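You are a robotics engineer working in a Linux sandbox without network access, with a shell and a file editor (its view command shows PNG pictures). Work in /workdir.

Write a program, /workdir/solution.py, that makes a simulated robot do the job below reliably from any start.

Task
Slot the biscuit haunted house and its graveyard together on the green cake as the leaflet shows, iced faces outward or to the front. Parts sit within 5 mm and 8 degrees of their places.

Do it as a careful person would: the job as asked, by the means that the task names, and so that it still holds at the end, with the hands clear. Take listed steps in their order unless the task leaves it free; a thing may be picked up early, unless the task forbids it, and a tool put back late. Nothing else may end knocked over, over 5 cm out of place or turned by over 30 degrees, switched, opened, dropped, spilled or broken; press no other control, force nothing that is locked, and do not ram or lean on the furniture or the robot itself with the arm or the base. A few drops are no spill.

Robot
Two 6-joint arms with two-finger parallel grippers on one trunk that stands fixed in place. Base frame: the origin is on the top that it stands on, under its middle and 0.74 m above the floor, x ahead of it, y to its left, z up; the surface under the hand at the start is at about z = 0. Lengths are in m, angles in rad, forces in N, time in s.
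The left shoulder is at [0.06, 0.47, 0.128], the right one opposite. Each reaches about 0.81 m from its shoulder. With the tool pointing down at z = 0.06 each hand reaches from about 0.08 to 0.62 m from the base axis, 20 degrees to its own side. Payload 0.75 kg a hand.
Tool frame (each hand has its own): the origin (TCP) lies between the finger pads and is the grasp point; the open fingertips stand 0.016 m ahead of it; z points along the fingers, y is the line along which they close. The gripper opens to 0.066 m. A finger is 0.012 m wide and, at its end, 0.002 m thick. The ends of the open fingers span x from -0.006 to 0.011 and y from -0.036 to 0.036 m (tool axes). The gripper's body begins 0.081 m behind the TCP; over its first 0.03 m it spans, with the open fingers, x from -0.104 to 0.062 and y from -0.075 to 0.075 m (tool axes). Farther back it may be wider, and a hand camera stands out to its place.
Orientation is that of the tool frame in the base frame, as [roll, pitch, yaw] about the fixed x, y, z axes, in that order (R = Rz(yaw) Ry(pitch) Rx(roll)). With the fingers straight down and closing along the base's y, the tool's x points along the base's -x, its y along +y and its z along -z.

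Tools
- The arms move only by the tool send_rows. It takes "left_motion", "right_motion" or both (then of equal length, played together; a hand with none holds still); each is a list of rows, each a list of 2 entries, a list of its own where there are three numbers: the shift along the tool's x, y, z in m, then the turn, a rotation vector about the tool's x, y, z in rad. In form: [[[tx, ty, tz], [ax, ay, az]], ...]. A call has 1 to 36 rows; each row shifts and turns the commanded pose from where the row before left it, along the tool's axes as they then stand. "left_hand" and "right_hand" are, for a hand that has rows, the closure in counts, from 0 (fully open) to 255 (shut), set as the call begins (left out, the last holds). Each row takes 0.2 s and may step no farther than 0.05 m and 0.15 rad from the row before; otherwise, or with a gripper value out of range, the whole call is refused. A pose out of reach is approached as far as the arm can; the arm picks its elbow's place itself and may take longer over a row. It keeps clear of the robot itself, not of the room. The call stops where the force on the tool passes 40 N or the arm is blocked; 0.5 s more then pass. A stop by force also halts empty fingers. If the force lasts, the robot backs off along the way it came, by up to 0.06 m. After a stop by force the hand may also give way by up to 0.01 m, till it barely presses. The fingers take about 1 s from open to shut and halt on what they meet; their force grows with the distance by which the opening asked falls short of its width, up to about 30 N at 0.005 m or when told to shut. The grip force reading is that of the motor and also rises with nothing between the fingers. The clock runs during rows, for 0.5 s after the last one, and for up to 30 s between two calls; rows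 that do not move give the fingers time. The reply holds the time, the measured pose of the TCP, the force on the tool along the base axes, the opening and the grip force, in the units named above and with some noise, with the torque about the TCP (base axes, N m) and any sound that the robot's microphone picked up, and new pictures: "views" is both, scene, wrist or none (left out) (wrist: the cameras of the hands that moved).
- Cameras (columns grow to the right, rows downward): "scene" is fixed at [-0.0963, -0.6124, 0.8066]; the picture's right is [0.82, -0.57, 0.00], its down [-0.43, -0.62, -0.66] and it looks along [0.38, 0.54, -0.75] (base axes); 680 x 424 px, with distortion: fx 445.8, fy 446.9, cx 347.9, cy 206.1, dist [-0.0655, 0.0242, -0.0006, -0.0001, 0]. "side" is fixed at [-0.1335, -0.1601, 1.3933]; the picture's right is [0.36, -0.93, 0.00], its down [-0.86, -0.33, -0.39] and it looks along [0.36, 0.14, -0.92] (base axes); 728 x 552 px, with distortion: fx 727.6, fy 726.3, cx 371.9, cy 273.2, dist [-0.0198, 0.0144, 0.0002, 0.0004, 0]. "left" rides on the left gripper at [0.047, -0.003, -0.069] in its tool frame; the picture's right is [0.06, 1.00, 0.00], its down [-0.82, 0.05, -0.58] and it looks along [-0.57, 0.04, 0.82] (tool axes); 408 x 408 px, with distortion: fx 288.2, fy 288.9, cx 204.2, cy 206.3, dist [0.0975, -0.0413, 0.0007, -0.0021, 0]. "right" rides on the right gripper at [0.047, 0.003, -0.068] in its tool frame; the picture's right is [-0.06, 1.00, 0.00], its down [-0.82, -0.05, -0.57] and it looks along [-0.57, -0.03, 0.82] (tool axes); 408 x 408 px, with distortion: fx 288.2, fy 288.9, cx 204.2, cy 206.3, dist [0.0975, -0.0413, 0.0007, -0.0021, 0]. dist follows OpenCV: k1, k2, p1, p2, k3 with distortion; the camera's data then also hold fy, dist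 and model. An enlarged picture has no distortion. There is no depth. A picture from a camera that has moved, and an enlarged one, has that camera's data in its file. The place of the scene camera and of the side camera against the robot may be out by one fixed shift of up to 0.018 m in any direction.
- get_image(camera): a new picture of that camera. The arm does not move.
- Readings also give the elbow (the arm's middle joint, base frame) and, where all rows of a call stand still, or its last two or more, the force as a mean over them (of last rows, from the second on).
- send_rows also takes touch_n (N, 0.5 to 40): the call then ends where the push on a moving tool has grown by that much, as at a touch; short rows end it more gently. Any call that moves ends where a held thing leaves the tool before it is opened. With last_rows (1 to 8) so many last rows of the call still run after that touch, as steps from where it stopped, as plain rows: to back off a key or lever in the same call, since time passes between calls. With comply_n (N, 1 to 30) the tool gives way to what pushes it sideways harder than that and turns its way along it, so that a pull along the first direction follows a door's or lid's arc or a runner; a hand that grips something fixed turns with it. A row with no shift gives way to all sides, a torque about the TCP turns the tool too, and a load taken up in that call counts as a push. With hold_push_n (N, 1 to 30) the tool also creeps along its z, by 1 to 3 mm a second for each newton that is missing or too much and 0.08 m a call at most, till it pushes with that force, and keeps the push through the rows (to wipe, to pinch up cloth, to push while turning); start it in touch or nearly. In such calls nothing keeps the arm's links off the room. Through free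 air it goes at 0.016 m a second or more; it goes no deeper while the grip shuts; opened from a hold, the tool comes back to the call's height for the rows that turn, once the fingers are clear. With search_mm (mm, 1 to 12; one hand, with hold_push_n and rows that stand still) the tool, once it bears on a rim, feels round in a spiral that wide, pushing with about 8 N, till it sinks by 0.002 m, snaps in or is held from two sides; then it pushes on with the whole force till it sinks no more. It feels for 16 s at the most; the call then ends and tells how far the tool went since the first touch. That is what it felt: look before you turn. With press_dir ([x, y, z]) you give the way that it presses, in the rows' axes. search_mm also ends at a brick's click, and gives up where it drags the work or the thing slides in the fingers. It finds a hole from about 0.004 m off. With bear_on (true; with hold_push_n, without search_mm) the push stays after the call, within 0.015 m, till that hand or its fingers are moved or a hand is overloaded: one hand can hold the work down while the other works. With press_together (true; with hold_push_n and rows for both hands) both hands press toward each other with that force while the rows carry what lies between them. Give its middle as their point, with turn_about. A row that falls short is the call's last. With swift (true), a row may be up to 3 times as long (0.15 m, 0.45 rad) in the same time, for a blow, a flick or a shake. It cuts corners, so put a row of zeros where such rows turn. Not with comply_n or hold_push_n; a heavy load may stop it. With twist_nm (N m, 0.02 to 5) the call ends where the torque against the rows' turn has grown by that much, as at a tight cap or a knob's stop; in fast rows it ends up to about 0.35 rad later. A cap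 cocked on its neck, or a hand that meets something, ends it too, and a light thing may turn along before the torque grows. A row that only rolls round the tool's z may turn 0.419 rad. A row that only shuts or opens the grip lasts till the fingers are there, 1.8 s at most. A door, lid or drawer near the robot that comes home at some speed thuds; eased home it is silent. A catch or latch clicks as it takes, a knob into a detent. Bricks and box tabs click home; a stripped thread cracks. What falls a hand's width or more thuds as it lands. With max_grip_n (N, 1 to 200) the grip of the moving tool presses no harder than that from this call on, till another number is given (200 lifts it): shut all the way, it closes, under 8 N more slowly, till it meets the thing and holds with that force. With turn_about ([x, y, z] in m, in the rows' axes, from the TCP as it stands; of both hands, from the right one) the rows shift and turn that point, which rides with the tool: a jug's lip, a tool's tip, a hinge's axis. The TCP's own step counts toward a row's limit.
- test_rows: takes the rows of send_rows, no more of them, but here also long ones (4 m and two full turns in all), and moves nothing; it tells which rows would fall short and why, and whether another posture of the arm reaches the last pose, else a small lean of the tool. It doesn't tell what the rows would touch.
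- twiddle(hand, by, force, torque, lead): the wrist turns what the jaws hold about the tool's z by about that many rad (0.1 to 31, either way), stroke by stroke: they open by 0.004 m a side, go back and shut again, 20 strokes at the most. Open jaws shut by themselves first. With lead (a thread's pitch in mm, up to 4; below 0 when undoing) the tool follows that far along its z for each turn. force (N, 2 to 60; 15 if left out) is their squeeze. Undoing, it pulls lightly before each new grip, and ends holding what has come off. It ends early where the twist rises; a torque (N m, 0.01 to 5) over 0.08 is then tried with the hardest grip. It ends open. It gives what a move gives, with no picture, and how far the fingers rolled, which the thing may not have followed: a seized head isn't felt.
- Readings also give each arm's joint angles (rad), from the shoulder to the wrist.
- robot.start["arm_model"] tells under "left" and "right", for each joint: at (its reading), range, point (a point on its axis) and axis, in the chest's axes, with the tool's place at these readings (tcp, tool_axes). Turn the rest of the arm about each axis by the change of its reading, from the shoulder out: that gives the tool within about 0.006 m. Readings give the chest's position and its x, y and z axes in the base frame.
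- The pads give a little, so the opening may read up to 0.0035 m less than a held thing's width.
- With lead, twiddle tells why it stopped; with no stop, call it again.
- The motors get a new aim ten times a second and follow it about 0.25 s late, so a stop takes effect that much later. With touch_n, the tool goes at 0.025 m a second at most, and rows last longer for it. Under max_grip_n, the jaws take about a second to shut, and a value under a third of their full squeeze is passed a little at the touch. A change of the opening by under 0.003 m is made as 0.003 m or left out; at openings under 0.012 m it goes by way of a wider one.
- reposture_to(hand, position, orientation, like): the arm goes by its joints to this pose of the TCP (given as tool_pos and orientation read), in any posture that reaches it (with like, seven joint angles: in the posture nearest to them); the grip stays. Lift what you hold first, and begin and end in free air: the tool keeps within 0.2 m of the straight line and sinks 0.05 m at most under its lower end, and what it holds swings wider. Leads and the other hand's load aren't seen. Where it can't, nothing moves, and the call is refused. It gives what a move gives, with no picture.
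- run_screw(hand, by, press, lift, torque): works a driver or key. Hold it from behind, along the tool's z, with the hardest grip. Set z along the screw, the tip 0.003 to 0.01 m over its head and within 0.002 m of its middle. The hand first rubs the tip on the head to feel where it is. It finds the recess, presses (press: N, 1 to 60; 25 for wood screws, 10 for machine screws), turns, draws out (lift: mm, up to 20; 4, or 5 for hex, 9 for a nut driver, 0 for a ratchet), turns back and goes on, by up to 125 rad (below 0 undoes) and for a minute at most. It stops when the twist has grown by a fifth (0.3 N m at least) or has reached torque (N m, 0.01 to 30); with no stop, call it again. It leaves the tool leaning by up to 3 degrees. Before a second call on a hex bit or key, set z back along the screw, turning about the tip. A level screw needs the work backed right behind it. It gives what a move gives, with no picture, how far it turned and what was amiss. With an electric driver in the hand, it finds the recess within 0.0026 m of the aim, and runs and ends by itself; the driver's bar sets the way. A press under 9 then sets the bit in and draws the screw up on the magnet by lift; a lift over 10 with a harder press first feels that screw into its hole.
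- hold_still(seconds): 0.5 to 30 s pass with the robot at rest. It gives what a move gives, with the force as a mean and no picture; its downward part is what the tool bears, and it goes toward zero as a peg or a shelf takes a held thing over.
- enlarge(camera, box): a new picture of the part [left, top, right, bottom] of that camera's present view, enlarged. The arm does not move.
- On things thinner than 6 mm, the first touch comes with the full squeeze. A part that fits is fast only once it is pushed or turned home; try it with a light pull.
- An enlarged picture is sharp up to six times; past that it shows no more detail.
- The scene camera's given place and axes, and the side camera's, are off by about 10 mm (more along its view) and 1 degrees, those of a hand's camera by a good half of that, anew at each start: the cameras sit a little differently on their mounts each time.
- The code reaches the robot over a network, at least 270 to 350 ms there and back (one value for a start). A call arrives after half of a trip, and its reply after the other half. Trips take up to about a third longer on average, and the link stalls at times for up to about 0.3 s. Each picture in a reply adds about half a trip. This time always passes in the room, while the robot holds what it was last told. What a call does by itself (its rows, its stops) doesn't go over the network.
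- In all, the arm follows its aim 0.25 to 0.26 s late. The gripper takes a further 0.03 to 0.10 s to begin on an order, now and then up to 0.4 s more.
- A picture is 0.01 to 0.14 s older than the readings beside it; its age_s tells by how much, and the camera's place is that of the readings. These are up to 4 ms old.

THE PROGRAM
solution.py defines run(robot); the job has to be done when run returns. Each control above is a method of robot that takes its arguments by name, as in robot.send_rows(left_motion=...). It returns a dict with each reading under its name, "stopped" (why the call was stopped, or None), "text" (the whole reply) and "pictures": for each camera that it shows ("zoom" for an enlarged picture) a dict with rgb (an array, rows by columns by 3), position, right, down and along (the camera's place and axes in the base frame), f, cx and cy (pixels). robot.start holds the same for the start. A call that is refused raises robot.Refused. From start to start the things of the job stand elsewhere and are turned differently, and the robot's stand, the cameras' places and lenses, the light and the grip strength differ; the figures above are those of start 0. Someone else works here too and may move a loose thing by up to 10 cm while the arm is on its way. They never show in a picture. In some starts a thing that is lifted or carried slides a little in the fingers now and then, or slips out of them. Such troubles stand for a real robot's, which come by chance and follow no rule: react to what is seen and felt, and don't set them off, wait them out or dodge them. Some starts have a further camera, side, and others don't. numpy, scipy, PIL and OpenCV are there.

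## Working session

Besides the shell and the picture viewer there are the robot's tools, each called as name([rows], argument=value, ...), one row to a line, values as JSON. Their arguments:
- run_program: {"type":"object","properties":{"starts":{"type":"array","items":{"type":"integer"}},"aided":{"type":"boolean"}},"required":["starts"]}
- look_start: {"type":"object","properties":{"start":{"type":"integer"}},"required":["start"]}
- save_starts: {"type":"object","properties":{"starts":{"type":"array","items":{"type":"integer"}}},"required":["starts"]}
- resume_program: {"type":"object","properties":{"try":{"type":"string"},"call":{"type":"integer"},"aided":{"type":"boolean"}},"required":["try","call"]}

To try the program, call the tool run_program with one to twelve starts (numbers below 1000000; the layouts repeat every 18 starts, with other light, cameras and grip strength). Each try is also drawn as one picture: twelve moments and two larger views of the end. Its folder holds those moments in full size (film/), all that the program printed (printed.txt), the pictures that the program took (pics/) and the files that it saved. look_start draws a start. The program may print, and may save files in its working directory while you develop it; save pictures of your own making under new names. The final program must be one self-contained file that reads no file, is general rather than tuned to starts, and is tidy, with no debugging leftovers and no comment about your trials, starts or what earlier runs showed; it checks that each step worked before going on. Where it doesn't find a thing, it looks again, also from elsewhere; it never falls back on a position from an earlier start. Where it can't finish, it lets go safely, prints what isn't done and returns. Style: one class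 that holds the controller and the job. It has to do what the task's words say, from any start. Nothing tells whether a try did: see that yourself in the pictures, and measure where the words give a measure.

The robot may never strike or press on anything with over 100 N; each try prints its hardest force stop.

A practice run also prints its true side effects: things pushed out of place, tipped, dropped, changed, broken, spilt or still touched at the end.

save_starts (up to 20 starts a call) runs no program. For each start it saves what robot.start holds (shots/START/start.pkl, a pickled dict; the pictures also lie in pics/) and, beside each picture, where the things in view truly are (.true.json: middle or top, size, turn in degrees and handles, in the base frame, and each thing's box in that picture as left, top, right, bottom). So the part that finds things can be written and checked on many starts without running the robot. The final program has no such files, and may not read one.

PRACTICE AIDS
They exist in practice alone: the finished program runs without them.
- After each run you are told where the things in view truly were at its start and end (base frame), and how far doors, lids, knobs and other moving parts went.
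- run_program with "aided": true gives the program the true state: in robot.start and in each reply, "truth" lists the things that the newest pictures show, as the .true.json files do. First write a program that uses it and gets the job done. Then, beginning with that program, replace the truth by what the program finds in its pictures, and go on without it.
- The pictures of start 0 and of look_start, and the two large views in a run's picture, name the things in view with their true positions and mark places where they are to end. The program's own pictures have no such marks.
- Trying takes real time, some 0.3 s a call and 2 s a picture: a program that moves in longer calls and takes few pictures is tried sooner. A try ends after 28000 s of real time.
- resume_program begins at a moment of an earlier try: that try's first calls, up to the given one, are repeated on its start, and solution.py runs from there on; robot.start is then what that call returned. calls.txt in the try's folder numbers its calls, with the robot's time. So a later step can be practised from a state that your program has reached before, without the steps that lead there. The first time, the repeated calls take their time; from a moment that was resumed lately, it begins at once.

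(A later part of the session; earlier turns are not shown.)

```bash
cd /workdir/dev/src; cat q_steps*; cat ../dbg.py; cat ../lib.py; cat ../lg.sh; cat ../show.py
```

```text
    # ------------------------------------------------------------ handling a part

    def outline_points(self, part, T):
        return apply(T, part.shape.balls[:, :3])

    def holds(self, arm, part):
        return arm.squeeze > 0.4

    def close_on(self, arm, part):
        """Closes the fingers on a part. Shutting them would flatten it, so they are asked for its
        own thickness; they land within a millimetre of that, and try again till they press."""
        asked = part.shape.box[1, 2] * 2
        for _ in range(24):
            self.set_fingers(arm, asked, GRIP_LIMIT)
            self.note("closed", part.kind, asked * 1e3, arm.gap * 1e3, arm.squeeze)
            if arm.squeeze >= FIRM_GRIP:
                return
            if arm.gap < asked - 0.2 * MM:
                asked -= 0.25 * MM
            self.set_fingers(arm, asked + self.random.uniform(6, 8) * MM)
        raise RuntimeError("the fingers did not close on it")

    def check_grip(self, arm, views, spread):
        """Measures how the part lies in the fingers; gives how far that was off (mm)."""
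        part, tool = arm.load, self.tool(arm)
        before = tool @ invert(arm.grip)
        fit = self.fit_part(part, views, before, spread, apply(arm.grip, PINCH))
        if fit.support < 0.4 or fit.count < 25:
            raise RuntimeError("it is not to be seen in the fingers")
        arm.grip = invert(fit.pose) @ tool
        self.note("squeeze", arm.gap * 1e3, arm.squeeze)
        return length(self.outline_points(part, fit.pose) - self.outline_points(part, before)).max() / MM

    def pinch(self, arm, part, grip):
        """Goes in from the drawn-back pose and shuts the fingers lightly on the part."""
        at = self.where(part)
        goal, start = at @ grip, drawn_back(at @ grip, way_out(part.shape, grip))
        self.settle(arm, start, pose(PINCH), (3, 2, 4, 25, 25, 25), 3)
        arm.way_back = start
        self.slide(arm, goal)
        self.settle(arm, goal, pose(PINCH), (1.3, 0.6, 1.3, 15, 20, 15), 6)
        grip = invert(at) @ self.tool(arm)
        self.close_on(arm, part)
        grip[2, 3] *= part.shape.round
        return grip

    def let_go(self, arm):
        """Opens the fingers and draws them off the part."""
        part = arm.load
        part.pose, arm.way_back = self.where(part), drawn_back(self.tool(arm), way_out(part.shape, arm.grip))
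        arm.load = None
        self.set_fingers(arm, self.opening(part))
        self.go_back(arm)

    def go_back(self, arm):
        goal, arm.way_back = arm.way_back, None
        self.slide(arm, goal)

    def take(self, arm, part, grip):
        """Picks a part up, after a last look from close by."""
        self.set_fingers(arm, self.opening(part))
        self.travel(arm, self.joints(arm, drawn_back(part.pose @ grip, way_out(part.shape, grip))))
        view, before = self.look(arm), part.pose
        if part.rack and not self.fit_rack(part.rack, view, self.racks[part.rack], 9 * MM, 2.5 * DEG):
            self.find_rack(self.left if part.rack == "left" else self.right)
            raise RuntimeError("its rack has moved")
        spread = (2, 2, 2, 4, 4, 4) if part.shape.round else (0.7, 0.5, 1.5, 3, 1, 0.5)
        fit = self.fit_part(part, [view], part.pose, spread)
        if fit.support < 0.5:
            raise RuntimeError("it is not where it was")
        part.pose = fit.pose
        arm.grip, arm.load, part.rack = self.pinch(arm, part, grip), part, None
        T = self.tool(arm)
        arm.way_back = None
        self.slide(arm, shifted(T, 20 * MM * Z), step=6 * MM)
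        self.slide(arm, shifted(T, 50 * MM * Z))

    def hand_over(self, giver, meeting, grip):
        """Passes the load to the other hand, which takes it with this grip."""
        part, taker = giver.load, self.other(giver)
        self.travel(giver, self.joints(giver, meeting @ giver.grip))
        points = self.outline_points(part, self.where(part))
        self.go_and_face(taker, [points], self.loaded_body(giver), normal=meeting[:3, 2], steep=(0, 60))
        self.check_grip(giver, [self.look(taker, points)], (4, 4, 1.2, 2, 2, 5))
        goal, gap = self.where(part) @ grip, self.opening(part)
        if not np.isfinite(self.strain(taker, [goal[None]], [0], gap, self.body(giver, gap=gap), 0)[0]):
            raise RuntimeError("the hands would meet")
        self.set_fingers(taker, gap)
        self.travel(taker, self.joints(taker, drawn_back(goal, way_out(part.shape, grip))), make_room=False)
        self.check_grip(giver, [self.look(taker)], (0.7, 0.7, 1.5, 2, 2, 0.5))
        taker.grip = self.pinch(taker, part, grip)
        taker.load, taker.way_back = part, None
        self.let_go(giver)

    def post_watcher(self, arm, place, goal):
        """Takes the free hand to where it sees the load go into its place."""
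        part = arm.load
        mouth = self.above(place, goal, place.mouth + 3 * MM)
        tools = [self.tool(arm), mouth @ arm.grip, goal @ arm.grip]
        tools.append(drawn_back(tools[-1], way_out(part.shape, arm.grip)))
        solids = [(part.shape, mouth)] + [s for T in tools for s in self.body(arm, self.joints(arm, T), self.opening(part))]
        edges = apply(self.cake, CAKE.edges[:, :3])
        nearby = edges[np.argsort(length(edges - goal[:3, 3]))[:120:6]] + 2 * MM * Z
        faces = [self.outline_points(part, T) for T in (mouth, self.where(part))]
        self.go_and_face(self.other(arm), [faces[0], nearby, faces[1]], solids, normal=None if part.shape.round else goal[:3, 2])
        return np.vstack([faces[0], nearby])

    def both_views(self, arm, around):
        return [self.true_up(self.look(self.other(arm), around)), self.true_up(self.look(arm))]

    def put(self, arm, place, choice):
        """Lowers the load into its place, lets go, and checks that it sits there."""
        part, watcher = arm.load, self.other(arm)
        goal = self.goals(place)[choice]

        def at(lift):
            return self.above(place, goal, lift) @ arm.grip

        self.travel(arm, self.joints(arm, at(place.clear)))
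        around = self.post_watcher(arm, place, goal)
        view = self.true_up(self.look(watcher, np.vstack([around, self.outline_points(part, self.where(part))])))
        if self.check_grip(arm, [view], (4, 4, 1.2, 2, 2, 5)) > 3:
            if not np.isfinite(self.putting_cost(arm, part, place, goal, arm.grip[None], [0], 0)[0]):
                raise RuntimeError("it has shifted in the fingers")
        arm.way_back = at(place.clear)
        self.settle(arm, at(place.clear), invert(arm.grip), (2, 4, 2, 20, 20, 20), 3)
        self.slide(arm, at(place.mouth + 8 * MM))
        for _ in range(3):
            for _ in range(3):
                self.slide(arm, at(place.mouth + 3 * MM), step=5 * MM)
                views = self.both_views(arm, around)
                for carrier in self.parts:
                    if carrier.kind in place.on:
                        carrier.pose = self.fit_part(carrier, views, carrier.pose, (0.5, 0.3, 0.5, 1, 0.5, 0.2)).pose
                goal = self.goals(place)[choice]
                if self.check_grip(arm, views, (2, 2, 1.2, 2, 2, 2)) < 3:
                    break
            self.settle(arm, at(place.mouth + 2 * MM), invert(arm.grip), (0.4, 0.9, 0.4, 10, 8, 8))
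            self.slide(arm, at(place.mouth - 6 * MM), step=3 * MM)
            self.note("entered", untwist(invert(goal) @ self.where(part)) * 1e3)
            self.check_grip(arm, self.both_views(arm, around), (1.5, 3, 1.2, 2, 2, 3))
            self.note("found", untwist(invert(goal) @ self.where(part)) * 1e3)
            if self.where(part)[2, 3] - goal[2, 3] < place.mouth - 3.5 * MM:
                break
        else:
            raise RuntimeError("it does not go in")
        self.slide(arm, at(1 * MM), step=5 * MM)
        self.settle(arm, at(1 * MM), invert(arm.grip), (1.2, 1.0, 1.2, 15, 20, 15), 4)
        self.let_go(arm)
        fit = self.fit_part(part, self.both_views(arm, around), goal, (1.5, 3, 1.2, 3, 2, 3))
        off, askew = apart(fit.pose, goal, part.shape.centre)
        self.note("PLACED", part.kind, fit.support, untwist(invert(goal) @ fit.pose) * np.repeat([1e3, 1 / DEG], 3))
        part.pose = fit.pose
        if fit.support < 0.4 or off > 3.5 * MM or (askew > 5 * DEG and not part.shape.round):
            raise RuntimeError("it does not sit right")
        part.place = place

    # ------------------------------------------------------------ the job

    def recover(self):
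        """After trouble: notes what has left the fingers, and backs out of tight spots."""
        for arm in self.arms:
            if arm.load and not self.holds(arm, arm.load):
                arm.load.pose, arm.load = None, None
            if arm.way_back is not None:
                if not arm.load:
                    self.set_fingers(arm, max(arm.gap, 22 * MM))
                self.go_back(arm)

    def fill(self, place):
        """Brings a part of the right kind to a place; whether that worked."""
        part = None
        for _ in range(3):
            try:
                self.recover()
                if part is None or part.rack:
                    part = self.choose(place)
                if part.pose is None:
                    raise RuntimeError("lost")
                plan = self.plan(part, place)
                if not self.holder(part):
                    self.take(plan.arm, part, plan.grip)
                if plan.meeting is not None:
                    self.hand_over(plan.arm, plan.meeting, plan.second)
                    plan = self.plan(part, place)
                if plan.meeting is None:
                    self.put(plan.arm, place, plan.goal)
                    return True
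            except RuntimeError as trouble:
                print(f"{place.kind}: {trouble}")
                self.note("TROUBLE", place.kind, trouble)
        return False

    def choose(self, place):
        spare = [part for part in self.parts if part.kind == place.kind and not part.place]
        return spare[self.random.integers(len(spare))]

    def build(self, places=LEAFLET):
        self.learn_arms()
        for arm in self.arms:
            self.find_rack(arm)
        for place in places:
            if not self.fill(place):
                break
        for arm in self.arms:
            self.park(arm)


# ======== development only
import pickle, traceback, time, os
np.set_printoptions(precision=2, suppress=True, linewidth=220)
_LOG = open('log.txt', 'w'); _KEEP = open('keep.pkl', 'wb'); _T0 = time.time()
def _note(self, *a):
    print(getattr(self, 'calls', 0), *[round(float(x), 3) if isinstance(x, (float, np.floating)) else x for x in a], file=_LOG, flush=True)
Builder.note = _note
class Spy:
    def __init__(s, robot):
        s.r = robot; s.start = robot.start; s.Refused = robot.Refused; s.n = 0; s.last = dict(robot.start); s.b = None; s.pics = 0; s.t = 0
    def __getattr__(s, name):
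        def call(**k):
            t = time.time(); r = getattr(s.r, name)(**k); s.t += time.time() - t; s.n += 1; s.last.update(r)
            if r.get('pictures'): s.pics += 1
            if s.b is not None:
                s.b.calls = s.n
                odd = [l for l in r['text'].split('\n') if any(w in l.lower() for w in ('sound', 'heard', 'blocked', 'leant', 'thud', 'crack', 'left the')) and 'none' not in l.lower()]
                if odd: s.b.note('TEXT', odd)
            return r
        return call
_IDS = {id(v): k for k, v in SHAPES.items()}; _IDS[id(CAKE)] = 'cake'; _IDS[id(RACK)] = 'rack'
for _k, _v in enumerate(FINGER_BLOCKS + HAND_BLOCKS + UPPER_BLOCKS + FOREARM_BLOCKS): _IDS[id(_v)] = _k
def _named(solids): return [(_IDS[id(s)], T) for s, T in solids]
def _keep(self, tag, views, name, prior, result, others):
    V = []
    for v in views:
        d = {a: b for a, b in vars(v).items() if a in ('pose', 'focal', 'centre', 'dist')}
        d.update(jpg=cv2.imencode('.png', v.rgb.astype(np.uint8))[1], vague=_named(v.vague), arm=getattr(getattr(v, 'arm', None), 'name', '')); V.append(d)
    pickle.dump(dict(tag=tag, call=getattr(self, 'calls', 0), views=V, name=name, prior=prior, result=result, others=_named(others), cake=self.cake), _KEEP); _KEEP.flush()
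Builder.keep = _keep
def make(robot):
    spy = Spy(robot); b = Builder(spy); spy.b = b; return b
def things(robot):
    t = robot.start['truth']; return t['things'] if isinstance(t, dict) else t
def finish(b):
    print('calls', b.robot.n, 'pics', b.robot.pics, 'robot s', round(b.robot.t), 'all s', round(time.time() - _T0), 'cpu', round(time.process_time()))
"""loads the program's sections for offline work"""
import glob,os
_d=os.path.dirname(os.path.abspath(__file__))
open('/tmp/all_src.py','w').write(''.join(open(_f).read() for _f in sorted(glob.glob(_d+'/src/*.py'))))
exec(compile(open('/tmp/all_src.py').read(),'/tmp/all_src.py','exec'))
import pickle,json,sys,time
np.set_printoptions(precision=2,suppress=True,linewidth=170)
def save(n,im): cv2.imwrite(n,np.ascontiguousarray(np.clip(im,0,255).astype(np.uint8)[...,::-1] if im.ndim==3 else np.clip(im,0,255).astype(np.uint8)))
def tile(ims,cols):
    ims=[np.clip(i,0,255).astype(np.uint8) for i in ims];ims=[np.dstack([i]*3) if i.ndim==2 else i for i in ims]
    H=max(i.shape[0] for i in ims);W=max(i.shape[1] for i in ims)
    ims=[cv2.copyMakeBorder(np.ascontiguousarray(i),0,H-i.shape[0],0,W-i.shape[1],0) for i in ims]
    while len(ims)%cols: ims.append(np.zeros_like(ims[0]))
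    return np.vstack([np.hstack(ims[i:i+cols]) for i in range(0,len(ims),cols)])
def draw(view,P,k=1,col=(255,0,255),im=None,r=10):
    if im is None: im=cv2.resize(np.clip(view.rgb,0,255).astype(np.uint8),None,fx=k,fy=k,interpolation=cv2.INTER_CUBIC)
    if len(P):
      for u in project(view,np.asarray(P)):
        if np.abs(u).max()<3000: cv2.circle(im,(int(((u[0]+.5)*k-.5)*16),int(((u[1]+.5)*k-.5)*16)),r,col,-1,cv2.LINE_AA,4)
    return im
def label(im,t,y=12): cv2.putText(im,str(t),(3,y),0,.42,(0,0,0),3);cv2.putText(im,str(t),(3,y),0,.42,(255,255,0),1);return im
def rectify(view,T,ur,vr,res=.25,g=10,z=0):
    """picture on the plane z of the frame T (mm)"""
    u=np.arange(ur[0],ur[1],res);v=np.arange(vr[1],vr[0],-res)
    P=np.stack([*np.meshgrid(u,v),np.full((len(v),len(u)),float(z))],-1)*MM
    im=np.clip(cv2.remap(view.rgb,project(view,apply(T,P)).astype(np.float32),None,cv2.INTER_CUBIC),0,255).astype(np.uint8)
    if g:
        ov=im.copy()
        for k in np.arange(np.ceil(ur[0]/g),ur[1]/g):
            x=int(round((k*g-ur[0])/res));cv2.line(ov,(x,0),(x,len(v)),(0,255,255) if k%5 else (255,255,0),1)
        for k in np.arange(np.ceil(vr[0]/g),vr[1]/g):
            y=int(round((vr[1]-k*g)/res));cv2.line(ov,(0,y),(len(u),y),(0,255,255) if k%5 else (255,255,0),1)
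        im=cv2.addWeighted(im,.75,ov,.25,0)
        for k in np.arange(np.ceil(ur[0]/g),ur[1]/g): cv2.putText(im,str(int(k*g)),(int((k*g-ur[0])/res)-8,10),0,.33,(255,255,255),1)
        for k in np.arange(np.ceil(vr[0]/g),vr[1]/g): cv2.putText(im,str(int(k*g)),(0,int((vr[1]-k*g)/res)+4),0,.33,(255,255,255),1)
    return im
_BY={**SHAPES,'cake':CAKE,'rack':RACK,**dict(enumerate(FINGER_BLOCKS+HAND_BLOCKS+UPPER_BLOCKS+FOREARM_BLOCKS))}
def kept(run):
    out=[]
    with open(glob.glob(f'/workdir/runs/{run}*/keep.pkl')[0],'rb') as f:
        while True:
            try: d=pickle.load(f)
            except Exception: break
            if 'view' in d: d['view'].rgb=d['view'].rgb.astype(np.float32)
            out.append(d)
    return out
def opened(d):
    V=[]
    for v in d['views']:
        v=Record(**v);v.rgb=cv2.imdecode(v.jpg,1).astype(np.float32);v.vague=[(_BY[n],T) for n,T in v.vague];V.append(v)
    return V,[(_BY[n],T) for n,T in d['others']]
def shown(d,k=1,prior=False):
    V,others=opened(d);ims=[]
    for v in V:
        if d['tag']=='rack': e=visible_edges(v,others,HERE,others);im=draw(v,e[0],k,r=7)
        else:
            s=(SHAPES[d['name']],d['result']);im=None
            im=draw(v,visible_edges(v,[(CAKE,d['cake'])],HERE,others[1:]+[s])[0],k,(0,255,255),r=5*k)
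            if prior: im=draw(v,visible_edges(v,[(s[0],d['prior'])],HERE,others)[0],k,(255,255,0),im,r=5*k)
            im=draw(v,visible_edges(v,[s],HERE,others+[s])[0],k,im=im,r=6*k)
        ims.append(label(im,f"{d['call']} {d['name']} {v.arm}"))
    return ims
#!/bin/bash
# lg.sh RUN from to : compact log
f=$(ls -d /workdir/runs/$1*)/log.txt
awk -v a=${2:-0} -v b=${3:-99999} '$1+0>=a && $1+0<=b || $1!~/^[0-9]+$/' $f | awk '/ closed /{printf "%s/%s/%s ", $(NF-2),$(NF-1),$NF; c=1; next} {if(c){print ""; c=0}; print}' | sed 's/np.float64//g; s/np.int64//g; s/  */ /g' | cut -c1-300
# show.py run first last [scale] [cols] [name]
from lib import *
a=sys.argv;k=int(a[4]) if len(a)>4 else 1;cols=int(a[5]) if len(a)>5 else 4
ims=[im for d in kept(a[1]) if int(a[2])<=d['call']<=int(a[3]) and (len(a)<7 or a[6] in d['name']) for im in shown(d,k,k>1)]
print(len(ims));save('/tmp/a.png',tile(ims[:20],cols))
```

View /workdir/start0/pics/000_scene.png

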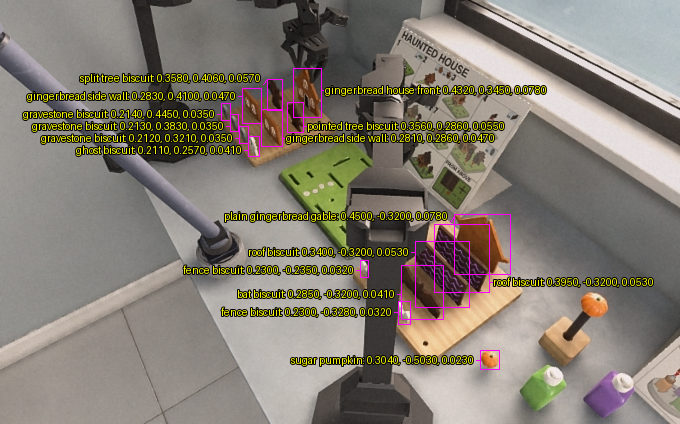

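```bash
cd /workdir; ls runs; cat runs/027_start13/calls.txt | sed -n 50,75p; dev/lg.sh 027_start13 0 300 | head -120
```

```text
002_start1
003_start13
004_start13
005_start0
005_start5
006_start0
007_start0
008_start0
009_start2
009_start5
010_start0
011_start0
012_start0
013_start0
014_start0
015_start13
016_start13
017_start13
018_start13
019_start13
020_start13
021_start13
022_start13
023_start13
024_start13
025_start13
026_start13
027_start0
027_start13
028_start13
029_start13
50 220.1 s get_image
51 224.4 s send_rows
52 224.7 s get_image
53 227.4 s send_rows
54 235.5 s send_rows
55 237.6 s send_rows
56 238.0 s get_image
57 240.7 s send_rows
58 242.4 s send_rows
59 244.8 s send_rows
60 246.1 s send_rows
61 247.9 s send_rows
62 249.1 s send_rows
63 250.9 s send_rows
64 252.2 s send_rows
65 253.9 s send_rows
66 255.1 s send_rows
67 256.9 s send_rows
68 258.1 s send_rows
69 260.1 s send_rows
70 261.1 s send_rows
71 262.8 s send_rows
72 264.1 s send_rows
73 265.8 s send_rows
74 267.0 s send_rows
75 268.8 s send_rows
0 travel left 2 [-0.53 -0.46 1.93 0.13 1.45 -0.53] [300. 360. 260.]
1 travel right 2 [ 0.53 -0.46 1.93 -0.13 1.45 0.53] [ 300. -360. 260.]
2 travel left 2 [-0.97 -0.27 1.83 0.41 1.46 1.05] [294.21 265.73 251.38]
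4 cake left 0.99 374 [ 0.9 4.36 2.02 -80.22 63.9 24.41]
4 travel left 2 [-0.29 -0.56 2.29 -1.07 0.81 -1.99] [320.17 265.17 256.11]
7 cake left 0.99 372 [-12.26 4.1 -7.16 -17.08 58.59 -25.53]
7 travel left 2 [-1.05 0.53 0.74 -0.22 2.01 -1.71] [267.21 61.39 248.11]
10 cake left 0.98 351 [ 1.97 0.02 2.34 -2.45 14.28 -4.76]
10 travel left 2 [-1.33 0.69 0.79 0.84 2. 1.81] [314.01 56.5 232.1 ]
13 cake left 0.97 378 [ 0.5 0.35 0.1 -2.08 4.72 -2.73]
13 travel left 2 [-0.97 -0.19 1.75 -0.02 0.99 -2.9 ] [303.42 135.42 273.24]
17 cake left 0.99 415 [ 0.45 -0.23 -0.24 -0.11 2.79 0. ]
17 travel left 2 [-0.89 -0.72 2.42 0.36 0.49 2.33] [287.29 255.08 248.01]
21 cake left 0.97 376 [0.43 0.04 0.49 2.49 0.42 1.47]
21 travel left 2 [-0.58 -0.08 1.6 -0.56 1.68 -0.79] [281.97 219.14 267.67]
24 cake left 0.98 393 [-0.4 0.15 0.12 0.11 3.03 0.16]
24 errors [ 0. 4.08 -7.24 98.63 9.61 54.77 1.07 -8.56 6.67 -3.06 -5.09 -3.17 0. 0. -0.85] [388.44 208.25 22.35] 1.777 [0.56 0.52 0.77 0.74 0.49 0.61 0.44]
24 travel left 2 [-0.53 -0.47 1.94 0.03 1.44 -0.58] [300. 360. 260.]
25 travel right 2 [ 1.26 0.48 1.06 -0.53 0.88 -2.24] [325.82 96.64 246.88]
28 cake right 0.99 337 [ 4.55 -0.99 -0.75 42.15 67.92 -30.7 ]
28 travel right 2 [0.93 0.29 1.42 0.83 0.63 2.19] [340.68 57.61 245.89]
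32 cake right 0.98 382 [ 2.56 0.01 6.35 10.99 -17.85 -23.38]
32 travel right 2 [0.98 0.61 0.72 0.62 1.56 1.11] [270.06 56.85 242.29]
34 cake right 0.97 374 [-3.67 -0.66 -0.66 2.43 12.7 2.75]
34 travel right 2 [ 1.1 0.2 1.54 -0.16 0.42 -2.59] [331.04 46.75 250.29]
37 cake right 0.98 375 [0.17 0.32 0.28 4.15 1.88 0.84]
37 travel right 2 [ 1.41 0.7 0.65 -0.7 1.66 -1.07] [270.99 53.24 238.75]
39 cake right 0.95 376 [-0.6 0.1 0.82 4.15 2.5 -0.13]
39 travel right 2 [1.23 0.24 1.47 0.01 0.49 2.71] [249.74 91.23 248.61]
42 cake right 0.97 416 [0.42 0.25 0.16 1.91 3.22 0.56]
42 travel right 2 [ 1.25 0.17 1.61 -0.79 0.62 -1.62] [309.23 28. 245. ]
46 cake right 0.99 382 [ 0.12 0.17 0.44 -0.94 3.65 0.19]
46 errors [ 18.49 5.92 -5.65 -63.71 6.77 -22.86 -0. 2.89 2.5 -3.77 -2.87 -2.2 0.14 3.05 0.88] [379.83 194.98 21.86] 0.061 [0.54 0.54 0.77 0.72 0.49 0.6 0.46 0.68 0.86 0.9 0.41 0.58 0.46 0.52]
46 travel right 2 [ 0.5 -0.47 1.94 -0.07 1.44 0.54] [ 300. -360. 260.]
48 vantage left 120 [8.45] [0.3] [57.52] [48.54]
48 travel left 2 [-0.38 -0.43 1.91 0.13 1.68 -1. ] [282.6 418.57 258.07]
50 rack left 0.94 1176 [-20.19 24.23 -0.36 0. 0. 123.95]
50 vantage right 120 [8.5] [0.3] [54.14] [53.7]
50 travel right 2 [ 0.3 -0.41 2.02 0.53 1.4 0.09] [ 282.54 -300.44 239.1 ]
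52 rack right 0.89 921 [-5.05 24.52 -0.36 0. 0. -1.69]
52 ===== plain gable
52 direct plain gable 0.966 [('left', (139)), ('right', (946))]
52 plan plain gable left 0.966 [-10.14 119.01 0. ] [ 0.96 -0.28 0. ]
53 travel left 2 [-0.74 0.81 1.07 -1.58 0.76 1.67] [ 450.21 -105. 145.52]
56 rack right 0.82 192 [-1.64 1.42 0. 0. 0. 1.79]
56 fit plain gable [(0.91)] 75 [-0.66 0.28 1.7 -0.52 -1.01 0.47]
56 settled left 0 [ -0.05 0.47 -3.42 15.62 -11.23 -1.21]
58 settled left 1 [ 0.6 -0.56 0.34 -0. 6.49 -3.79]
7.0/7.8/0.0 7.0/7.4/0.1 7.0/6.7/0.1 6.75/7.4/0.1 6.75/6.7/0.0 6.75/7.4/0.1 6.75/5.9/0.1 6.5/6.7/0.0 6.5/5.9/0.1 6.25/6.3/0.0 6.25/5.6/0.0 6.0/5.9/0.1 6.0/5.2/0.0 5.75/5.2/0.5 5.5/6.3/0.0 5.5/5.2/0.1 5.25/4.8/1.6 5.0/5.6/0.0 5.0/4.4/0.8 4.75/5.2/0.0 4.75/5.6/0.0 4.75/4.8/0.1 4.75/5.6/0.0 4.75/5.2/0.1
106 TROUBLE plain gable the fingers did not close on it
108 direct plain gable 0.916 [('left', (174)), ('right', (915))]
108 plan plain gable left 0.916 [ -5.22 116.15 0. ] [ 0.96 -0.27 0. ]
108 travel left 2 [-0.73 0.81 1.09 -1.61 0.78 1.7 ] [ 449.17 -101.19 143.59]
110 rack right 0.7 187 [ -2.45 -16.71 0. 0. 0. -23.04]
110 fit plain gable [(0.71)] 78 [ 0.17 -0.08 0.43 -0.3 0.16 -0.17]
112 settled left 2 [-0.38 0.95 1.37 12.24 10.99 -3.52]
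113 settled left 0 [-0.78 -0.5 -0.38 1.32 0.3 2.73]
7.0/8.1/0.0 7.0/6.3/0.0 6.75/5.9/0.2 6.5/7.8/0.0 6.5/6.3/0.0 6.5/7.4/0.0 6.5/7.4/0.1 6.5/5.6/0.0 6.25/5.9/0.0 6.0/5.9/0.2 6.0/7.4/0.1 6.0/5.6/0.0 5.75/5.9/0.1 5.75/4.8/0.0 5.5/6.3/0.0 5.5/5.6/0.1 5.5/5.6/0.1 5.5/5.2/0.0 5.25/5.6/0.1 5.25/5.9/0.0 5.25/4.8/0.0 5.0/5.9/0.0 5.0/5.2/0.1 5.0/5.2/0.1 
161 TROUBLE plain gable the fingers did not close on it
163 direct plain gable 1.659 [('left', (93)), ('right', (991))]
163 plan plain gable left 1.659 [-16.89 118.4 0. ] [ 0.97 -0.24 0. ]
163 travel left 2 [-0.75 0.86 1.01 -1.62 0.77 1.69] [ 447.65 -118.78 141.46]
165 rack right 0.74 188 [ -1.13 -8.98 0. 0. 0. -20.89]
165 fit plain gable [(0.74)] 74 [ 0.29 -0.12 0.62 -0.5 0.15 -0.25]
167 settled left 2 [-2.21 0.09 1.07 14.13 9.38 0.69]
169 settled left 1 [-0.5 -0.17 -0.15 -3.15 1.87 1.93]
7.0/8.5/0.0 7.0/5.9/0.1 6.75/6.7/0.1 6.75/5.6/0.1 6.5/5.9/0.0 6.25/6.3/0.1 6.25/4.8/0.0 6.0/5.6/0.1 5.75/5.9/0.0 5.75/5.6/0.0 5.75/7.4/0.1 5.75/5.9/0.1 5.75/5.9/0.1 5.75/6.7/0.1 5.75/7.0/0.1 5.75/5.2/0.1 5.5/5.9/0.0 5.5/5.6/0.1 5.5/6.3/0.0 5.5/5.9/0.0 5.5/5.6/0.2 5.5/6.3/0.1 5.5/6.3/0.2 5.5/5.6/0.1 
217 TROUBLE plain gable the fingers did not close on it
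217 ===== house front
219 direct house front 0.298 [('left', (1699))]
219 plan house front left 0.298 [ -0.34 122.99 0. ] [-0.05 -1. 0. ]
219 travel left 3 [ 0.14 0.07 1.63 -0.05 1.44 1.49] [435.18 517.12 185.95]
221 rack left 0.9 262 [ 0.03 -0.13 0. 0. 0. -0.22]
221 fit house front [(0.96)] 77 [-0.33 0.2 0.31 -0.05 -0.01 0.33]
221 settled left 0 [ 0.43 1.09 -3.84 0.38 12.08 5.27]
224 settled left 2 [-0.04 -0.3 -1.28 3.9 2.92 -4.07]
7.0/7.0/0.0 7.0/7.8/0.1 7.0/7.0/0.1 7.0/7.4/0.0 7.0/7.8/0.1 7.0/7.4/0.0 7.0/7.8/0.1 7.0/7.8/0.1 7.0/7.8/0.0 7.0/7.4/0.1 7.0/7.8/0.1 7.0/7.8/0.0 7.0/7.8/0.1 7.0/7.8/0.1 7.0/5.9/2.3 
255 travel left 2 [-0.79 0.12 1.56 -0.06 1.49 0.7 ] [329.83 190.17 186.32]
256 vantage right 120 [7.88] [0.21] [20.98] [6.47]
256 travel right 3 [ 1.55 0.82 0.83 -0.92 1.13 2.43] [211.81 168.87 157.8 ]
259 true up right 0.92 136 [ 0.76 0.13 -0.11 2.69 3.47 2.62]
259 fit house front [(0.26), (0.36)] 179 [-1.22 7.73 -0.33 2.56 1.18 -1.68]
259 TROUBLE house front it is not to be seen in the fingers
259 TROUBLE house front lost
259 TROUBLE house front lost
259 ===== side wall
259 direct side wall 0.164 [('left', (1237))]
259 plan side wall left 0.164 [ 1.73 75.04 0. ] [-0.04 -1. 0. ]
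260 travel left 2 [ 0.44 -0.34 2.27 -0.06 1.2 -1.36] [277.64 568.09 127.17]
263 rack left 0.78 255 [0.44 0.25 0. 0. 0. 1.39]
263 fit side wall [(0.76)] 72 [ 0. 0.31 0.05 -0.09 -0.05 -0.04]
263 settled left 0 [-0.19 0.61 -0.94 -5.23 -9.74 -0.05]
266 settled left 2 [-0.01 0.49 0.2 0.8 -0.36 1.34]
7.0/6.7/0.5 6.75/6.3/1.2 6.5/5.6/2.5 
273 travel left 3 [-0.59 0.09 1.51 -0.07 1.51 -1.06] [381.86 243.82 210.25]
274 vantage right 120 [6.14] [0.27] [22.27] [92.13]
274 travel right 3 [ 0.71 0.81 0.91 1.25 1.24 -0.06] [395.96 70. 164.54]
277 true up right 0.92 125 [-0.38 0.69 -0.34 -3.23 0.28 -0.23]
277 fit side wall [(0.95), (0.95)] 135 [-0.81 -1.45 -0.2 0.18 1.07 -0.44]
277 squeeze 5.6 2.5
278 settled left 1 [ 1.4 1.4 0.4 1.51 -0.66 5.39]
281 true up right 0.93 90 [-0.3 1.08 -0.66 -2.85 -0.14 0.56]
282 true up left 0.96 28 [ 0.2 -0.84 -0.4 -0.15 0.27 -0.54]
282 fit side wall [(0.77), (0.74)] 191 [-0.05 -0.49 0.59 -0.69 -0.67 0.08]
282 squeeze 5.6 2.8
284 settled left 2 [ 0.02 -0.06 0.14 5.04 -3.52 -5.12]
285 entered [-1.78 10.6 -1.78 7.44 1.17 -1.2 ]
286 true up right 0.8 78 [-0.28 1.11 -2.02 -0.83 0.43 1.54]
287 true up left 0.96 28 [ 0.34 -0.91 -1.83 -0.37 0.18 -0.57]
287 fit side wall [(0.7), (0.72)] 194 [0.52 4.93 0.42 0.39 0.62 0.21]
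287 squeeze 5.6 2.4
287 found [-1.04 15.57 -1.62 13.86 12.41 1.8 ]
289 true up right 0.86 77 [-0.39 0.87 -0.31 0.7 -0.1 1.7 ]
290 true up left 0.91 29 [ 0.27 -0.54 -0.57 -0.91 0.05 -0.72]
290 fit side wall [(0.69), (0.7)] 172 [-0.19 -1.58 -0.14 -0.39 -0.3 -0.38]
290 squeeze 5.6 2.1
294 settled left 4 [-0.07 0.22 -0.01 3.04 -0.36 0.27]
295 entered [-2.16 13.36 -1.08 8.87 -1.85 -6.44]
296 true up right 0.82 76 [ 0.14 1.05 -1.86 -0.82 0.55 1.25]
297 true up left 0.99 27 [ 0.4 -0.96 -1.63 -0.34 0.24 -0.51]
```

```bash
cd /workdir/runs; ls 010_start0 016_start13; for r in 016 017 018 019 020 021 022 023 024 025 026 028 029; do echo "== $r"; cat ${r}_start13/printed.txt | head -30 | cut -c1-260; done
```

```text
010_start0:
calls.txt
film
film.png
keep.pkl
log.txt
pics
printed.txt
solution.py

016_start13:
calls.txt
film
film.png
pics
printed.txt
solution.py
== 016
{'name': 'plain gingerbread gable', 'centre': [0.449, -0.17, 0.128], 'size': [0.153, 0.007, 0.145], 'yaw': -90.0, 'tilt': 0, 'foot_top_z': [0.056, 0.201]}
taken
== 017
time: 242.4
left_tool_pos: [0.4697, -0.1314, 0.1466]
left_orientation: [-2.615, 1.32, 2.154]
left_force: [-2.8, 1.3, -0.4]
left_ft_torque: [-0.02, -0.01, 0.12]
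left_finger_gap: 0.0226
left_grasp_force: 0.0
left_joint angles: [0.791, 0.949, 0.0, 0.84, 1.489, 0.721, -1.527]
left_elbow: [0.2559, 0.272, 0.2539]
right_tool_pos: [0.2821, -0.2983, 0.2462]
right_orientation: [2.604, 0.068, -3.004]
right_force: [1.2, 0.5, -0.4]
right_ft_torque: [-0.01, -0.1, -0.08]
right_finger_gap: 0.0659
right_grasp_force: 0.1
right_joint angles: [0.297, -0.41, 0.0, 2.012, 0.527, 1.405, 0.086]
right_elbow: [-0.0019, -0.4891, 0.4271]
left joints allow a turn about the tool's z of: [1.396, -4.538]
chest position: [-0.0, -0.0001, 0.1278]
chest axes: [[1.0, 0.0, 0.0], [0.0, 1.0, 0.0], [0.0, 0.0, 1.0]]
12 {'max_grip_n': 200} gap 0.0115 0.0115 F 0.1 0.1 244.3
15 {} gap 0.0155 0.0155 F 0.0 0.1 247.8
8 {'max_grip_n': 200} gap 0.0089 0.0089 F 0.1 0.1 251.5
15 {} gap 0.0148 0.0148 F 0.0 0.0 254.9
7 {'max_grip_n': 200} gap 0.0078 0.0078 F 0.1 0.2 258.6
15 {} gap 0.0148 0.0148 F 0.0 0.0 262.3
6.5 {'max_grip_n': 200} gap 0.0063 0.0063 F 2.2 1.8 265.9
15 {} gap 0.0152 0.0152 F 0.1 0.1 269.6
6 {'max_grip_n': 200} gap 0.0056 0.0056 F 0.1 0.1 273.4
15 {} gap 0.0155 0.0155 F 0.1 0.0 277.1
== 018
6.5 {'max_grip_n': 200} gap 0.0059 0.0059 F 0.3 0.1 244.3
6 {'max_grip_n': 200} gap 0.0059 0.0059 F 0.0 0.0 250.4
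6 {'max_grip_n': 200} gap 0.0063 0.0063 F 0.0 0.1 256.3
5.5 {'max_grip_n': 200} gap 0.0063 0.0063 F 0.0 0.0 262.3
5.5 {'max_grip_n': 200} gap 0.0048 0.0048 F 0.1 0.1 268.3
5 {'max_grip_n': 200} gap 0.0056 0.0056 F 0.1 0.0 274.2
5 {'max_grip_n': 200} gap 0.0052 0.0052 F 0.0 0.1 280.2
4.5 {'max_grip_n': 200} gap 0.0044 0.0044 F 0.0 0.0 286.2
4.5 {'max_grip_n': 200} gap 0.0048 0.0048 F 0.0 0.0 292.2
4 {'max_grip_n': 200} gap 0.0041 0.0041 F 1.8 2.4 298.2
== 019
3.5 {'max_grip_n': 200} gap 0.0052 0.0052 F 7.4 7.1
3.5 {'max_grip_n': 200} gap 0.0037 0.0037 F 0.1 0.1
3 {'max_grip_n': 200} gap 0.0037 0.0033 F 0.9 0.6
3 {'max_grip_n': 200} gap 0.0033 0.0033 F 0.9 0.6
2.5 {'max_grip_n': 200} gap 0.0033 0.0033 F 2.4 2.5
2.5 {'max_grip_n': 200} gap 0.0033 0.0033 F 2.7 2.7
2 {'max_grip_n': 200} gap 0.003 0.003 F 2.3 3.7
2 {'max_grip_n': 200} gap 0.0022 0.0022 F 33.0 33.0
3.5 {'max_grip_n': 3} gap 0.0037 0.0037 F 0.7 0.8
3 {'max_grip_n': 3} gap 0.0033 0.0033 F 3.3 3.7
2.5 {'max_grip_n': 3} gap 0.0022 0.0022 F 33.0 33.1
2 {'max_grip_n': 3} gap 0.0022 0.0022 F 32.8 33.0
2 {'max_grip_n': 3} gap 0.0022 0.0022 F 32.5 32.8
== 020
[175, 172]
9 {'max_grip_n': 200} gap 0.0089 F 0.1 [174, 172]
15 {} gap 0.0148 F 0.0 [172, 170]
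7.5 {'max_grip_n': 200} gap 0.0078 F 0.0 [172, 169]
15 {} gap 0.0148 F 0.1 [170, 168]
7 {'max_grip_n': 200} gap 0.0078 F 0.1 [171, 168]
15 {} gap 0.0148 F 0.1 [169, 166]
6.5 {'max_grip_n': 200} gap 0.0074 F 0.1 [169, 166]
15 {} gap 0.0155 F 0.0 [169, 166]
6 {'max_grip_n': 200} gap 0.0056 F 0.0 [105, 103]
15 {} gap 0.0144 F 0.0 [167, 137]
5.5 {'max_grip_n': 200} gap 0.0052 F 0.0 [105, 103]
15 {} gap 0.0152 F 0.2 [201, 142]
== 021
1 [(5.1, 0.0, 6.6), (6.5, 0.0, 6.7), (7.8, 0.0, 6.0), (9.1, 0.0, 6.8), (10.4, 0.0, 6.6), (11.8, 0.0, 7.1), (13.1, 0.0, 6.6)]
2 [(5.1, 0.0, 11.9), (6.4, 0.0, 11.7), (7.7, 0.0, 11.3), (9.1, 0.0, 11.5), (10.4, 0.0, 11.7), (11.7, 0.0, 11.5), (13.1, 0.0, 11.7)]
4 [(4.8, 0.0, 0.0), (6.1, 0.0, 0.0), (7.4, 0.0, 0.0), (8.7, 0.0, 0.0), (10.0, 0.0, 0.1), (11.4, 0.0, 0.0), (12.7, 0.0, 0.0)]
7 [(5.1, 0.0, 11.3), (6.4, 0.0, 12.0), (7.7, 0.0, 12.3), (9.0, 0.0, 11.9), (10.3, 0.0, 12.2), (11.7, 0.0, 12.1), (13.0, 0.0, 12.3)]
200 [(1.9, 0.0, 24.7), (3.2, 0.0, 24.8), (4.5, 0.0, 24.5), (5.8, 0.0, 24.8), (7.1, 0.0, 24.4), (8.5, 0.0, 24.4), (9.8, 0.0, 24.8)]
(3.0, 3.5) 3.1 0.003 3.9
(3.0, 2.9) 2.6 0.003 3.9
(3.0, 3.1) 2.6 0.003 3.2
(3.0, 3.2) 2.7 0.003 3.3
(3.0, 3.2) 2.7 0.003 3.7
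(3.0, 3.3) 2.6 0.003 3.3
(3.0, 4.3) 2.6 0.003 3.9
(3.0, 3.6) 2.6 0.003 4.1
(2.2, 17.6) 2.4 0.0022 18.2
(3.0, 3.1) 2.6 0.003 3.9
== 022
200 40 [(40.0, 5.9, 1.5), (40.0, 5.9, 1.4), (40.0, 5.9, 1.4), (40.0, 5.9, 1.4), (40.0, 5.9, 1.5), (40.0, 5.9, 1.6)]
200 20 [(20.0, 5.9, 1.3), (20.0, 5.9, 1.2), (20.0, 5.9, 1.2), (20.0, 5.9, 1.2), (20.0, 5.9, 1.3), (20.0, 5.9, 1.2)]
200 13 [(12.9, 5.9, 1.3), (12.9, 5.9, 1.4), (12.9, 5.6, 1.1), (12.6, 7.4, 1.1), (13.3, 6.7, 1.0), (12.9, 5.6, 1.3)]
200 10 [(9.2, 6.7, 1.5), (10.7, 7.0, 1.5), (10.0, 6.7, 1.5), (10.7, 7.0, 1.5), (10.4, 6.3, 1.6), (10.4, 5.9, 1.5)]
3 40 [(40.0, 7.8, 3.1), (40.0, 7.8, 3.0), (40.7, 6.7, 3.5), (40.3, 5.9, 3.5), (40.0, 7.8, 3.0), (39.6, 7.4, 3.0)]
3 20 [(20.4, 7.0, 2.1), (20.0, 6.3, 2.1), (20.4, 7.4, 2.2), (20.4, 7.4, 2.1), (19.2, 7.4, 2.2), (19.6, 5.6, 2.2)]
3 13 [(12.6, 5.6, 1.8), (12.6, 6.3, 1.8), (13.3, 7.4, 1.8), (13.3, 7.4, 1.8), (13.3, 6.7, 1.8), (12.9, 5.9, 1.7)]
3 10 [(10.0, 6.7, 1.6), (10.4, 5.9, 1.5), (10.0, 5.9, 1.6), (10.0, 5.9, 1.5), (10.0, 5.6, 1.6), (10.7, 5.2, 1.2)]
[(10.4, 10.0, 0.0, 389.8), (9.8, 10.0, 0.0, 390.9), (9.3, 10.0, 0.0, 391.9), (8.8, 10.0, 0.1, 392.9), (8.3, 8.1, 0.0, 394.5), (7.8, 8.1, 0.0, 395.5), (7.2, 8.1, 0.0, 396.6), (6.7, 8.1, 0.0, 397.6), (6.2, 5.9, 0.0, 399.2), (5.7, 5.9, 0.1, 400.2), (5.2, 5.9, 0.0
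[(6.7, 412.2), (6.7, 413.2), (6.7, 414.3), (6.7, 415.3), (6.7, 416.3), (6.7, 417.4), (6.7, 418.4), (6.7, 419.4)]
== 023
226 7.51 (20.0, 0.1) [(7.0, 0.0), (8.1, 0.1), (8.1, 0.1), (8.5, 0.0), (7.0, 0.3), (8.1, 0.0), (8.1, 0.0)] 166
227 7.25 (19.6, 0.0) [(8.1, 0.0), (6.7, 1.0), (7.4, 0.0), (7.0, 0.1), (7.8, 0.0), (7.8, 0.1), (7.0, 0.0)] 162
228 6.99 (20.0, 0.0) [(6.7, 0.8), (7.4, 0.1), (7.0, 0.8), (8.1, 0.0), (7.8, 0.1), (7.8, 0.0), (7.8, 0.1)] 160
229 6.73 (19.6, 0.0) [(7.4, 0.1), (6.7, 0.1), (7.8, 0.1), (7.0, 0.0), (6.7, 0.5), (7.4, 0.0), (7.0, 0.4)] 161
230 6.47 (19.6, 0.0) [(6.7, 1.9), (7.4, 0.1), (6.7, 0.1), (7.0, 0.0), (6.3, 0.1), (6.7, 0.1), (7.4, 0.1)] 102
== 024
== 025
[(14.4, 7.0, 0.2), (14.1, 6.7, 1.5)] 159 shut (3.0, 5.1) 80
== 026
228 [(5.9, 3.4), (5.9, 2.7), (6.7, 2.1), (6.3, 2.2), (6.3, 2.1), (6.7, 0.7), (6.3, 1.7), (6.3, 2.2), (6.7, 2.0), (5.9, 3.6), (5.9, 4.2)] 146
229 [(5.9, 2.9), (5.9, 3.1), (6.7, 2.4), (6.3, 2.8), (5.9, 5.0), (6.3, 2.5), (6.7, 0.8), (6.7, 0.8), (5.9, 2.0), (6.7, 0.1), (5.9, 2.4)] 137
230 [(6.7, 0.0), (5.9, 1.3), (6.3, 1.2), (6.7, 0.1), (5.9, 1.6), (6.3, 1.0), (6.7, 1.3), (6.7, 0.2), (5.9, 1.9), (5.9, 1.7), (6.7, 0.3), (5.9, 2.6), (6.7, 0.0), (5.9, 2.2)] 135
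231 [(6.7, 0.1), (5.9, 2.7), (6.3, 2.1), (6.7, 1.0), (5.6, 2.7), (5.9, 1.4), (6.3, 2.0), (6.7, 0.1), (6.7, 0.0), (5.9, 2.6), (5.9, 2.0), (6.7, 0.4), (5.6, 2.4), (5.9, 1.7)] 139
232 [(5.6, 4.7), (5.9, 1.1), (5.6, 0.1)] 87
== 028
(196, 234)
227 200 14.4 (7.0, 0.4) (191, 228) (196, 231)
227 200 15.2 (6.7, 1.4) (183, 228) (191, 229)
227 200 14.4 (7.0, 0.2) (188, 226) (191, 229)
227 200 15.2 (6.7, 0.8) (180, 226) (190, 227)
227 200 14.4 (6.7, 0.7) (183, 226) (189, 226)
227 200 15.2 (6.7, 0.5) (182, 227) (189, 225)
227 200 14.4 (7.0, 0.2) (188, 225) (189, 224)
228 200 15.2 (6.7, 1.3) (176, 226) (187, 222)
228 200 15.5 (7.0, 0.3) (187, 225) (193, 211)
228 200 15.2 (6.7, 0.7) (184, 230) (193, 215)
228 200 15.2 (6.7, 0.6) (186, 226) (191, 217)
228 200 14.4 (7.0, 0.1) (193, 227) (192, 218)
228 200 15.2 (6.7, 0.7) (181, 227) (191, 222)
228 200 15.2 (6.7, 0.8) (185, 228) (193, 222)
228 200 14.4 (7.0, 0.8) (190, 226) (191, 221)
227 4 15.2 (6.7, 1.5) (178, 226) (191, 221)
227 4 15.5 (7.0, 0.2) (189, 226) (191, 220)
227 4 15.2 (6.7, 1.5) (178, 227) (190, 218)
227 4 15.5 (7.0, 0.0) (190, 225) (189, 216)
227 4 15.2 (6.7, 1.1) (177, 227) (189, 216)
227 4 15.5 (7.0, 0.2) (188, 225) (188, 215)
227 4 15.2 (6.7, 1.4) (176, 225) (189, 215)
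227 4 15.5 (7.0, 0.1) (189, 224) (188, 210)
227 4 15.2 (6.7, 0.9) (177, 224) (188, 211)
227 4 14.8 (6.3, 2.0) (178, 229) (194, 222)
== 029
0.0059 1.9 [0.4337, 0.5172, 0.1422] None
0.0078 0.1 [0.434, 0.517, 0.1425] None
0.0078 0.0 [0.4326, 0.5169, 0.143] None
[([0.433, 0.522, 0.078], 1)]
0.0078 0.0 [0.4333, 0.5166, 0.1467] None
[([0.433, 0.522, 0.078], 1)]
0.0078 0.0 [0.4329, 0.5167, 0.149] None
[([0.433, 0.522, 0.078], 1)]
0.0078 0.1 [0.4336, 0.5171, 0.153] None
[([0.434, 0.522, 0.078], 1)]
0.0078 0.0 [0.4329, 0.5168, 0.1548] None
[([0.433, 0.522, 0.078], 1)]
0.0078 0.0 [0.4334, 0.5169, 0.1585] None
[([0.434, 0.522, 0.078], 1)]
0.0078 0.0 [0.4333, 0.5168, 0.1621] None
[([0.433, 0.522, 0.078], 1)]
0.0078 0.1 [0.4329, 0.517, 0.164] None
[([0.433, 0.522, 0.078], 1)]
```

```bash
cd /workdir/runs; for r in 008 010 011 012 013 014; do echo "== $r"; cat ${r}_start0/printed.txt | head -20 | cut -c1-200; grep -i -E "grip|gap|grasp" ${r}_start0/log.txt 2>/dev/null | head -20 | cut -c1-160; done; tail -40 /workdir/solution.py
```

```text
== 008
== 010
Traceback (most recent call last):
  File "solution.py", line 848, in run
    jgo(b, holder, tl(spot, 0))
    ~~~^^^^^^^^^^^^^^^^^^^^^^^^
  File "solution.py", line 763, in jgo
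    assert within_reach(q, 0), ('unreachable', arm.name, T[:3, 3], q)
           ~~~~~~~~~~~~^^^^^^
AssertionError: ('unreachable', 'right', array([ 0.26, -0.03,  0.29]), array([1.15, 0.63, 0.4 , 0.01, 2.07, 1.13]))
90 grip gingerbread house front 0.0027 12.1
116 grip gingerbread side wall 0.002 13.3
140 grip split tree biscuit 0.0039 10.4
161 grip pointed tree biscuit 0.0035 12.2
189 grip ghost biscuit 0.002 13.2
215 grip gravestone biscuit 0.002 13.1
245 grip plain gingerbread gable 0.0031 12.9
== 011
46 grip gingerbread house front [0.432, 0.345, 0.078] 4 [(0.0059, 4.5, ["left joints allow a turn about the tool's z of: [1.745, -4.189]"]), (0.0059, 4.4, ["lef
56 grip gingerbread side wall [0.283, 0.41, 0.047] 6 [(0.0035, 7.5, ["left joints allow a turn about the tool's z of: [1.571, -4.363]"]), (0.0035, 7.1, ["left j
66 grip gingerbread side wall [0.281, 0.286, 0.047] 7.5 [(0.0035, 13.2, ["left joints allow a turn about the tool's z of: [2.094, -3.84]"]), (0.0035, 12.8, ["le
77 grip split tree biscuit [0.358, 0.406, 0.057] 14 [(0.002, 28.6, ["left joints allow a turn about the tool's z of: [1.571, -4.363]"]), (0.002, 15.9, ["left jo
87 grip pointed tree biscuit [0.356, 0.286, 0.055] 17 [(0.0023, 18.0, ["left joints allow a turn about the tool's z of: [1.92, -4.014]"]), (0.0023, 18.4, ["left
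96 grip ghost biscuit [0.211, 0.257, 0.041] 9 [(0.0031, 12.9, ["left joints allow a turn about the tool's z of: [2.269, -3.665]"]), (0.0031, 13.0, ["left joints
108 grip gravestone biscuit [0.214, 0.445, 0.035] 3 [(0.0059, 3.5, ["left joints allow a turn about the tool's z of: [1.571, -4.363]", 'hardest press of base, t
118 grip gravestone biscuit [0.213, 0.383, 0.035] 10.5 [(0.0031, 13.0, ["left joints allow a turn about the tool's z of: [1.92, -4.014]", 'hardest press of base
128 grip gravestone biscuit [0.212, 0.321, 0.035] 5 [(0.0027, 7.0, ["left joints allow a turn about the tool's z of: [2.094, -3.84]", 'hardest press of base, tr
139 grip plain gingerbread gable [0.45, -0.32, 0.078] 7.5 [(0.0039, 11.0, ["right joints allow a turn about the tool's z of: [4.189, -1.745]", 'hardest press of
156 grip bat biscuit [0.285, -0.32, 0.041] 6 [(0.0062, 6.3, ["right joints allow a turn about the tool's z of: [4.014, -1.92]", 'hardest press of base, trunk or
166 grip roof biscuit [0.34, -0.32, 0.053] 7.5 [(0.0047, 8.6, ["right joints allow a turn about the tool's z of: [4.014, -1.92]", 'hardest press of base, trunk 
177 grip roof biscuit [0.395, -0.32, 0.053] 10 [(0.0031, 9.8, ["right joints allow a turn about the tool's z of: [4.189, -1.745]", 'hardest press of base, trunk
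190 grip fence biscuit [0.23, -0.235, 0.032] 2 [(0.0062, 3.5, ["right joints allow a turn about the tool's z of: [3.665, -2.443]", 'hardest press of base, trunk
200 grip fence biscuit [0.23, -0.328, 0.032] 7 [(0.0043, 6.8, ["right joints allow a turn about the tool's z of: [3.84, -2.094]", 'hardest press of base, trunk 
== 012
time: 303.4
left_tool_pos: [0.2136, 0.3248, 0.175]
left_orientation: [-3.084, 0.005, 1.562]
left_force: [-1.3, 7.1, -4.4]
left_ft_torque: [-0.08, 0.04, -0.04]
left_finger_gap: 0.0203
left_grasp_force: 0.1
left_joint angles: [0.717, -0.449, 0.0, 2.187, 0.042, 1.445, -0.869]
left_elbow: [0.0021, 0.5201, 0.4239]
right_tool_pos: [0.2658, -0.419, 0.253]
right_orientation: [3.119, 0.038, -3.127]
right_force: [-0.4, -0.3, -0.4]
right_ft_torque: [0.02, 0.02, 0.0]
right_finger_gap: 0.0659
right_grasp_force: 0.1
right_joint angles: [0.229, -0.511, 0.0, 1.969, 0.014, 1.641, 0.215]
right_elbow: [-0.032, -0.491, 0.4189]
left joints allow a turn about the tool's z of: [2.094, -3.84]
the left upper arm leant on something, up to 36 N
chest position: [-0.0, 0.0, 0.1282]
== 013
Traceback (most recent call last):
  File "solution.py", line 859, in run
    jgo(b, holder, tl(spot + (0, -.02, 0), 0, p, r)); b.note('tilted', p, r, holder.gap)
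    ~~~^^^^^^^^^^^^^^^^^^^^^^^^^^^^^^^^^^^^^^^^^^^^^
  File "solution.py", line 763, in jgo
    assert within_reach(q, 0), ('unreachable', arm.name, T[:3, 3], q)
           ~~~~~~~~~~~~^^^^^^
AssertionError: ('unreachable', 'right', array([ 0.3 , -0.11,  0.29]), array([0.84, 0.55, 0.61, 0.42, 2.2 , 1.04]))
31 grip plain gingerbread gable 0.0043 9.8
== 014
31 grip plain gingerbread gable 0.0043 9.5
69 grip bat biscuit 0.0051 4.2
93 grip roof biscuit 0.0035 4.4
126 grip sugar pumpkin 0.0238 1.5
156 grip fence biscuit 0.0043 5.0
import numpy as np
def run(robot):
    r=robot.start
    def p(r): print(r['left_finger_gap'],r['left_grasp_force'],r['left_tool_pos'],r['stopped'])
    p(r); p(robot.hold_still(seconds=2))
    robot.get_image(camera='left')
    for i in range(8):
        r=robot.send_rows(left_motion=[[[0,0,-0.002],[0,0,0]]]*2,views='wrist'); p(r)
        t=r['truth']; t=t['things'] if isinstance(t,dict) else t
        print([(x['centre'],x['tilt']) for x in t if 'front' in x['name']])
```

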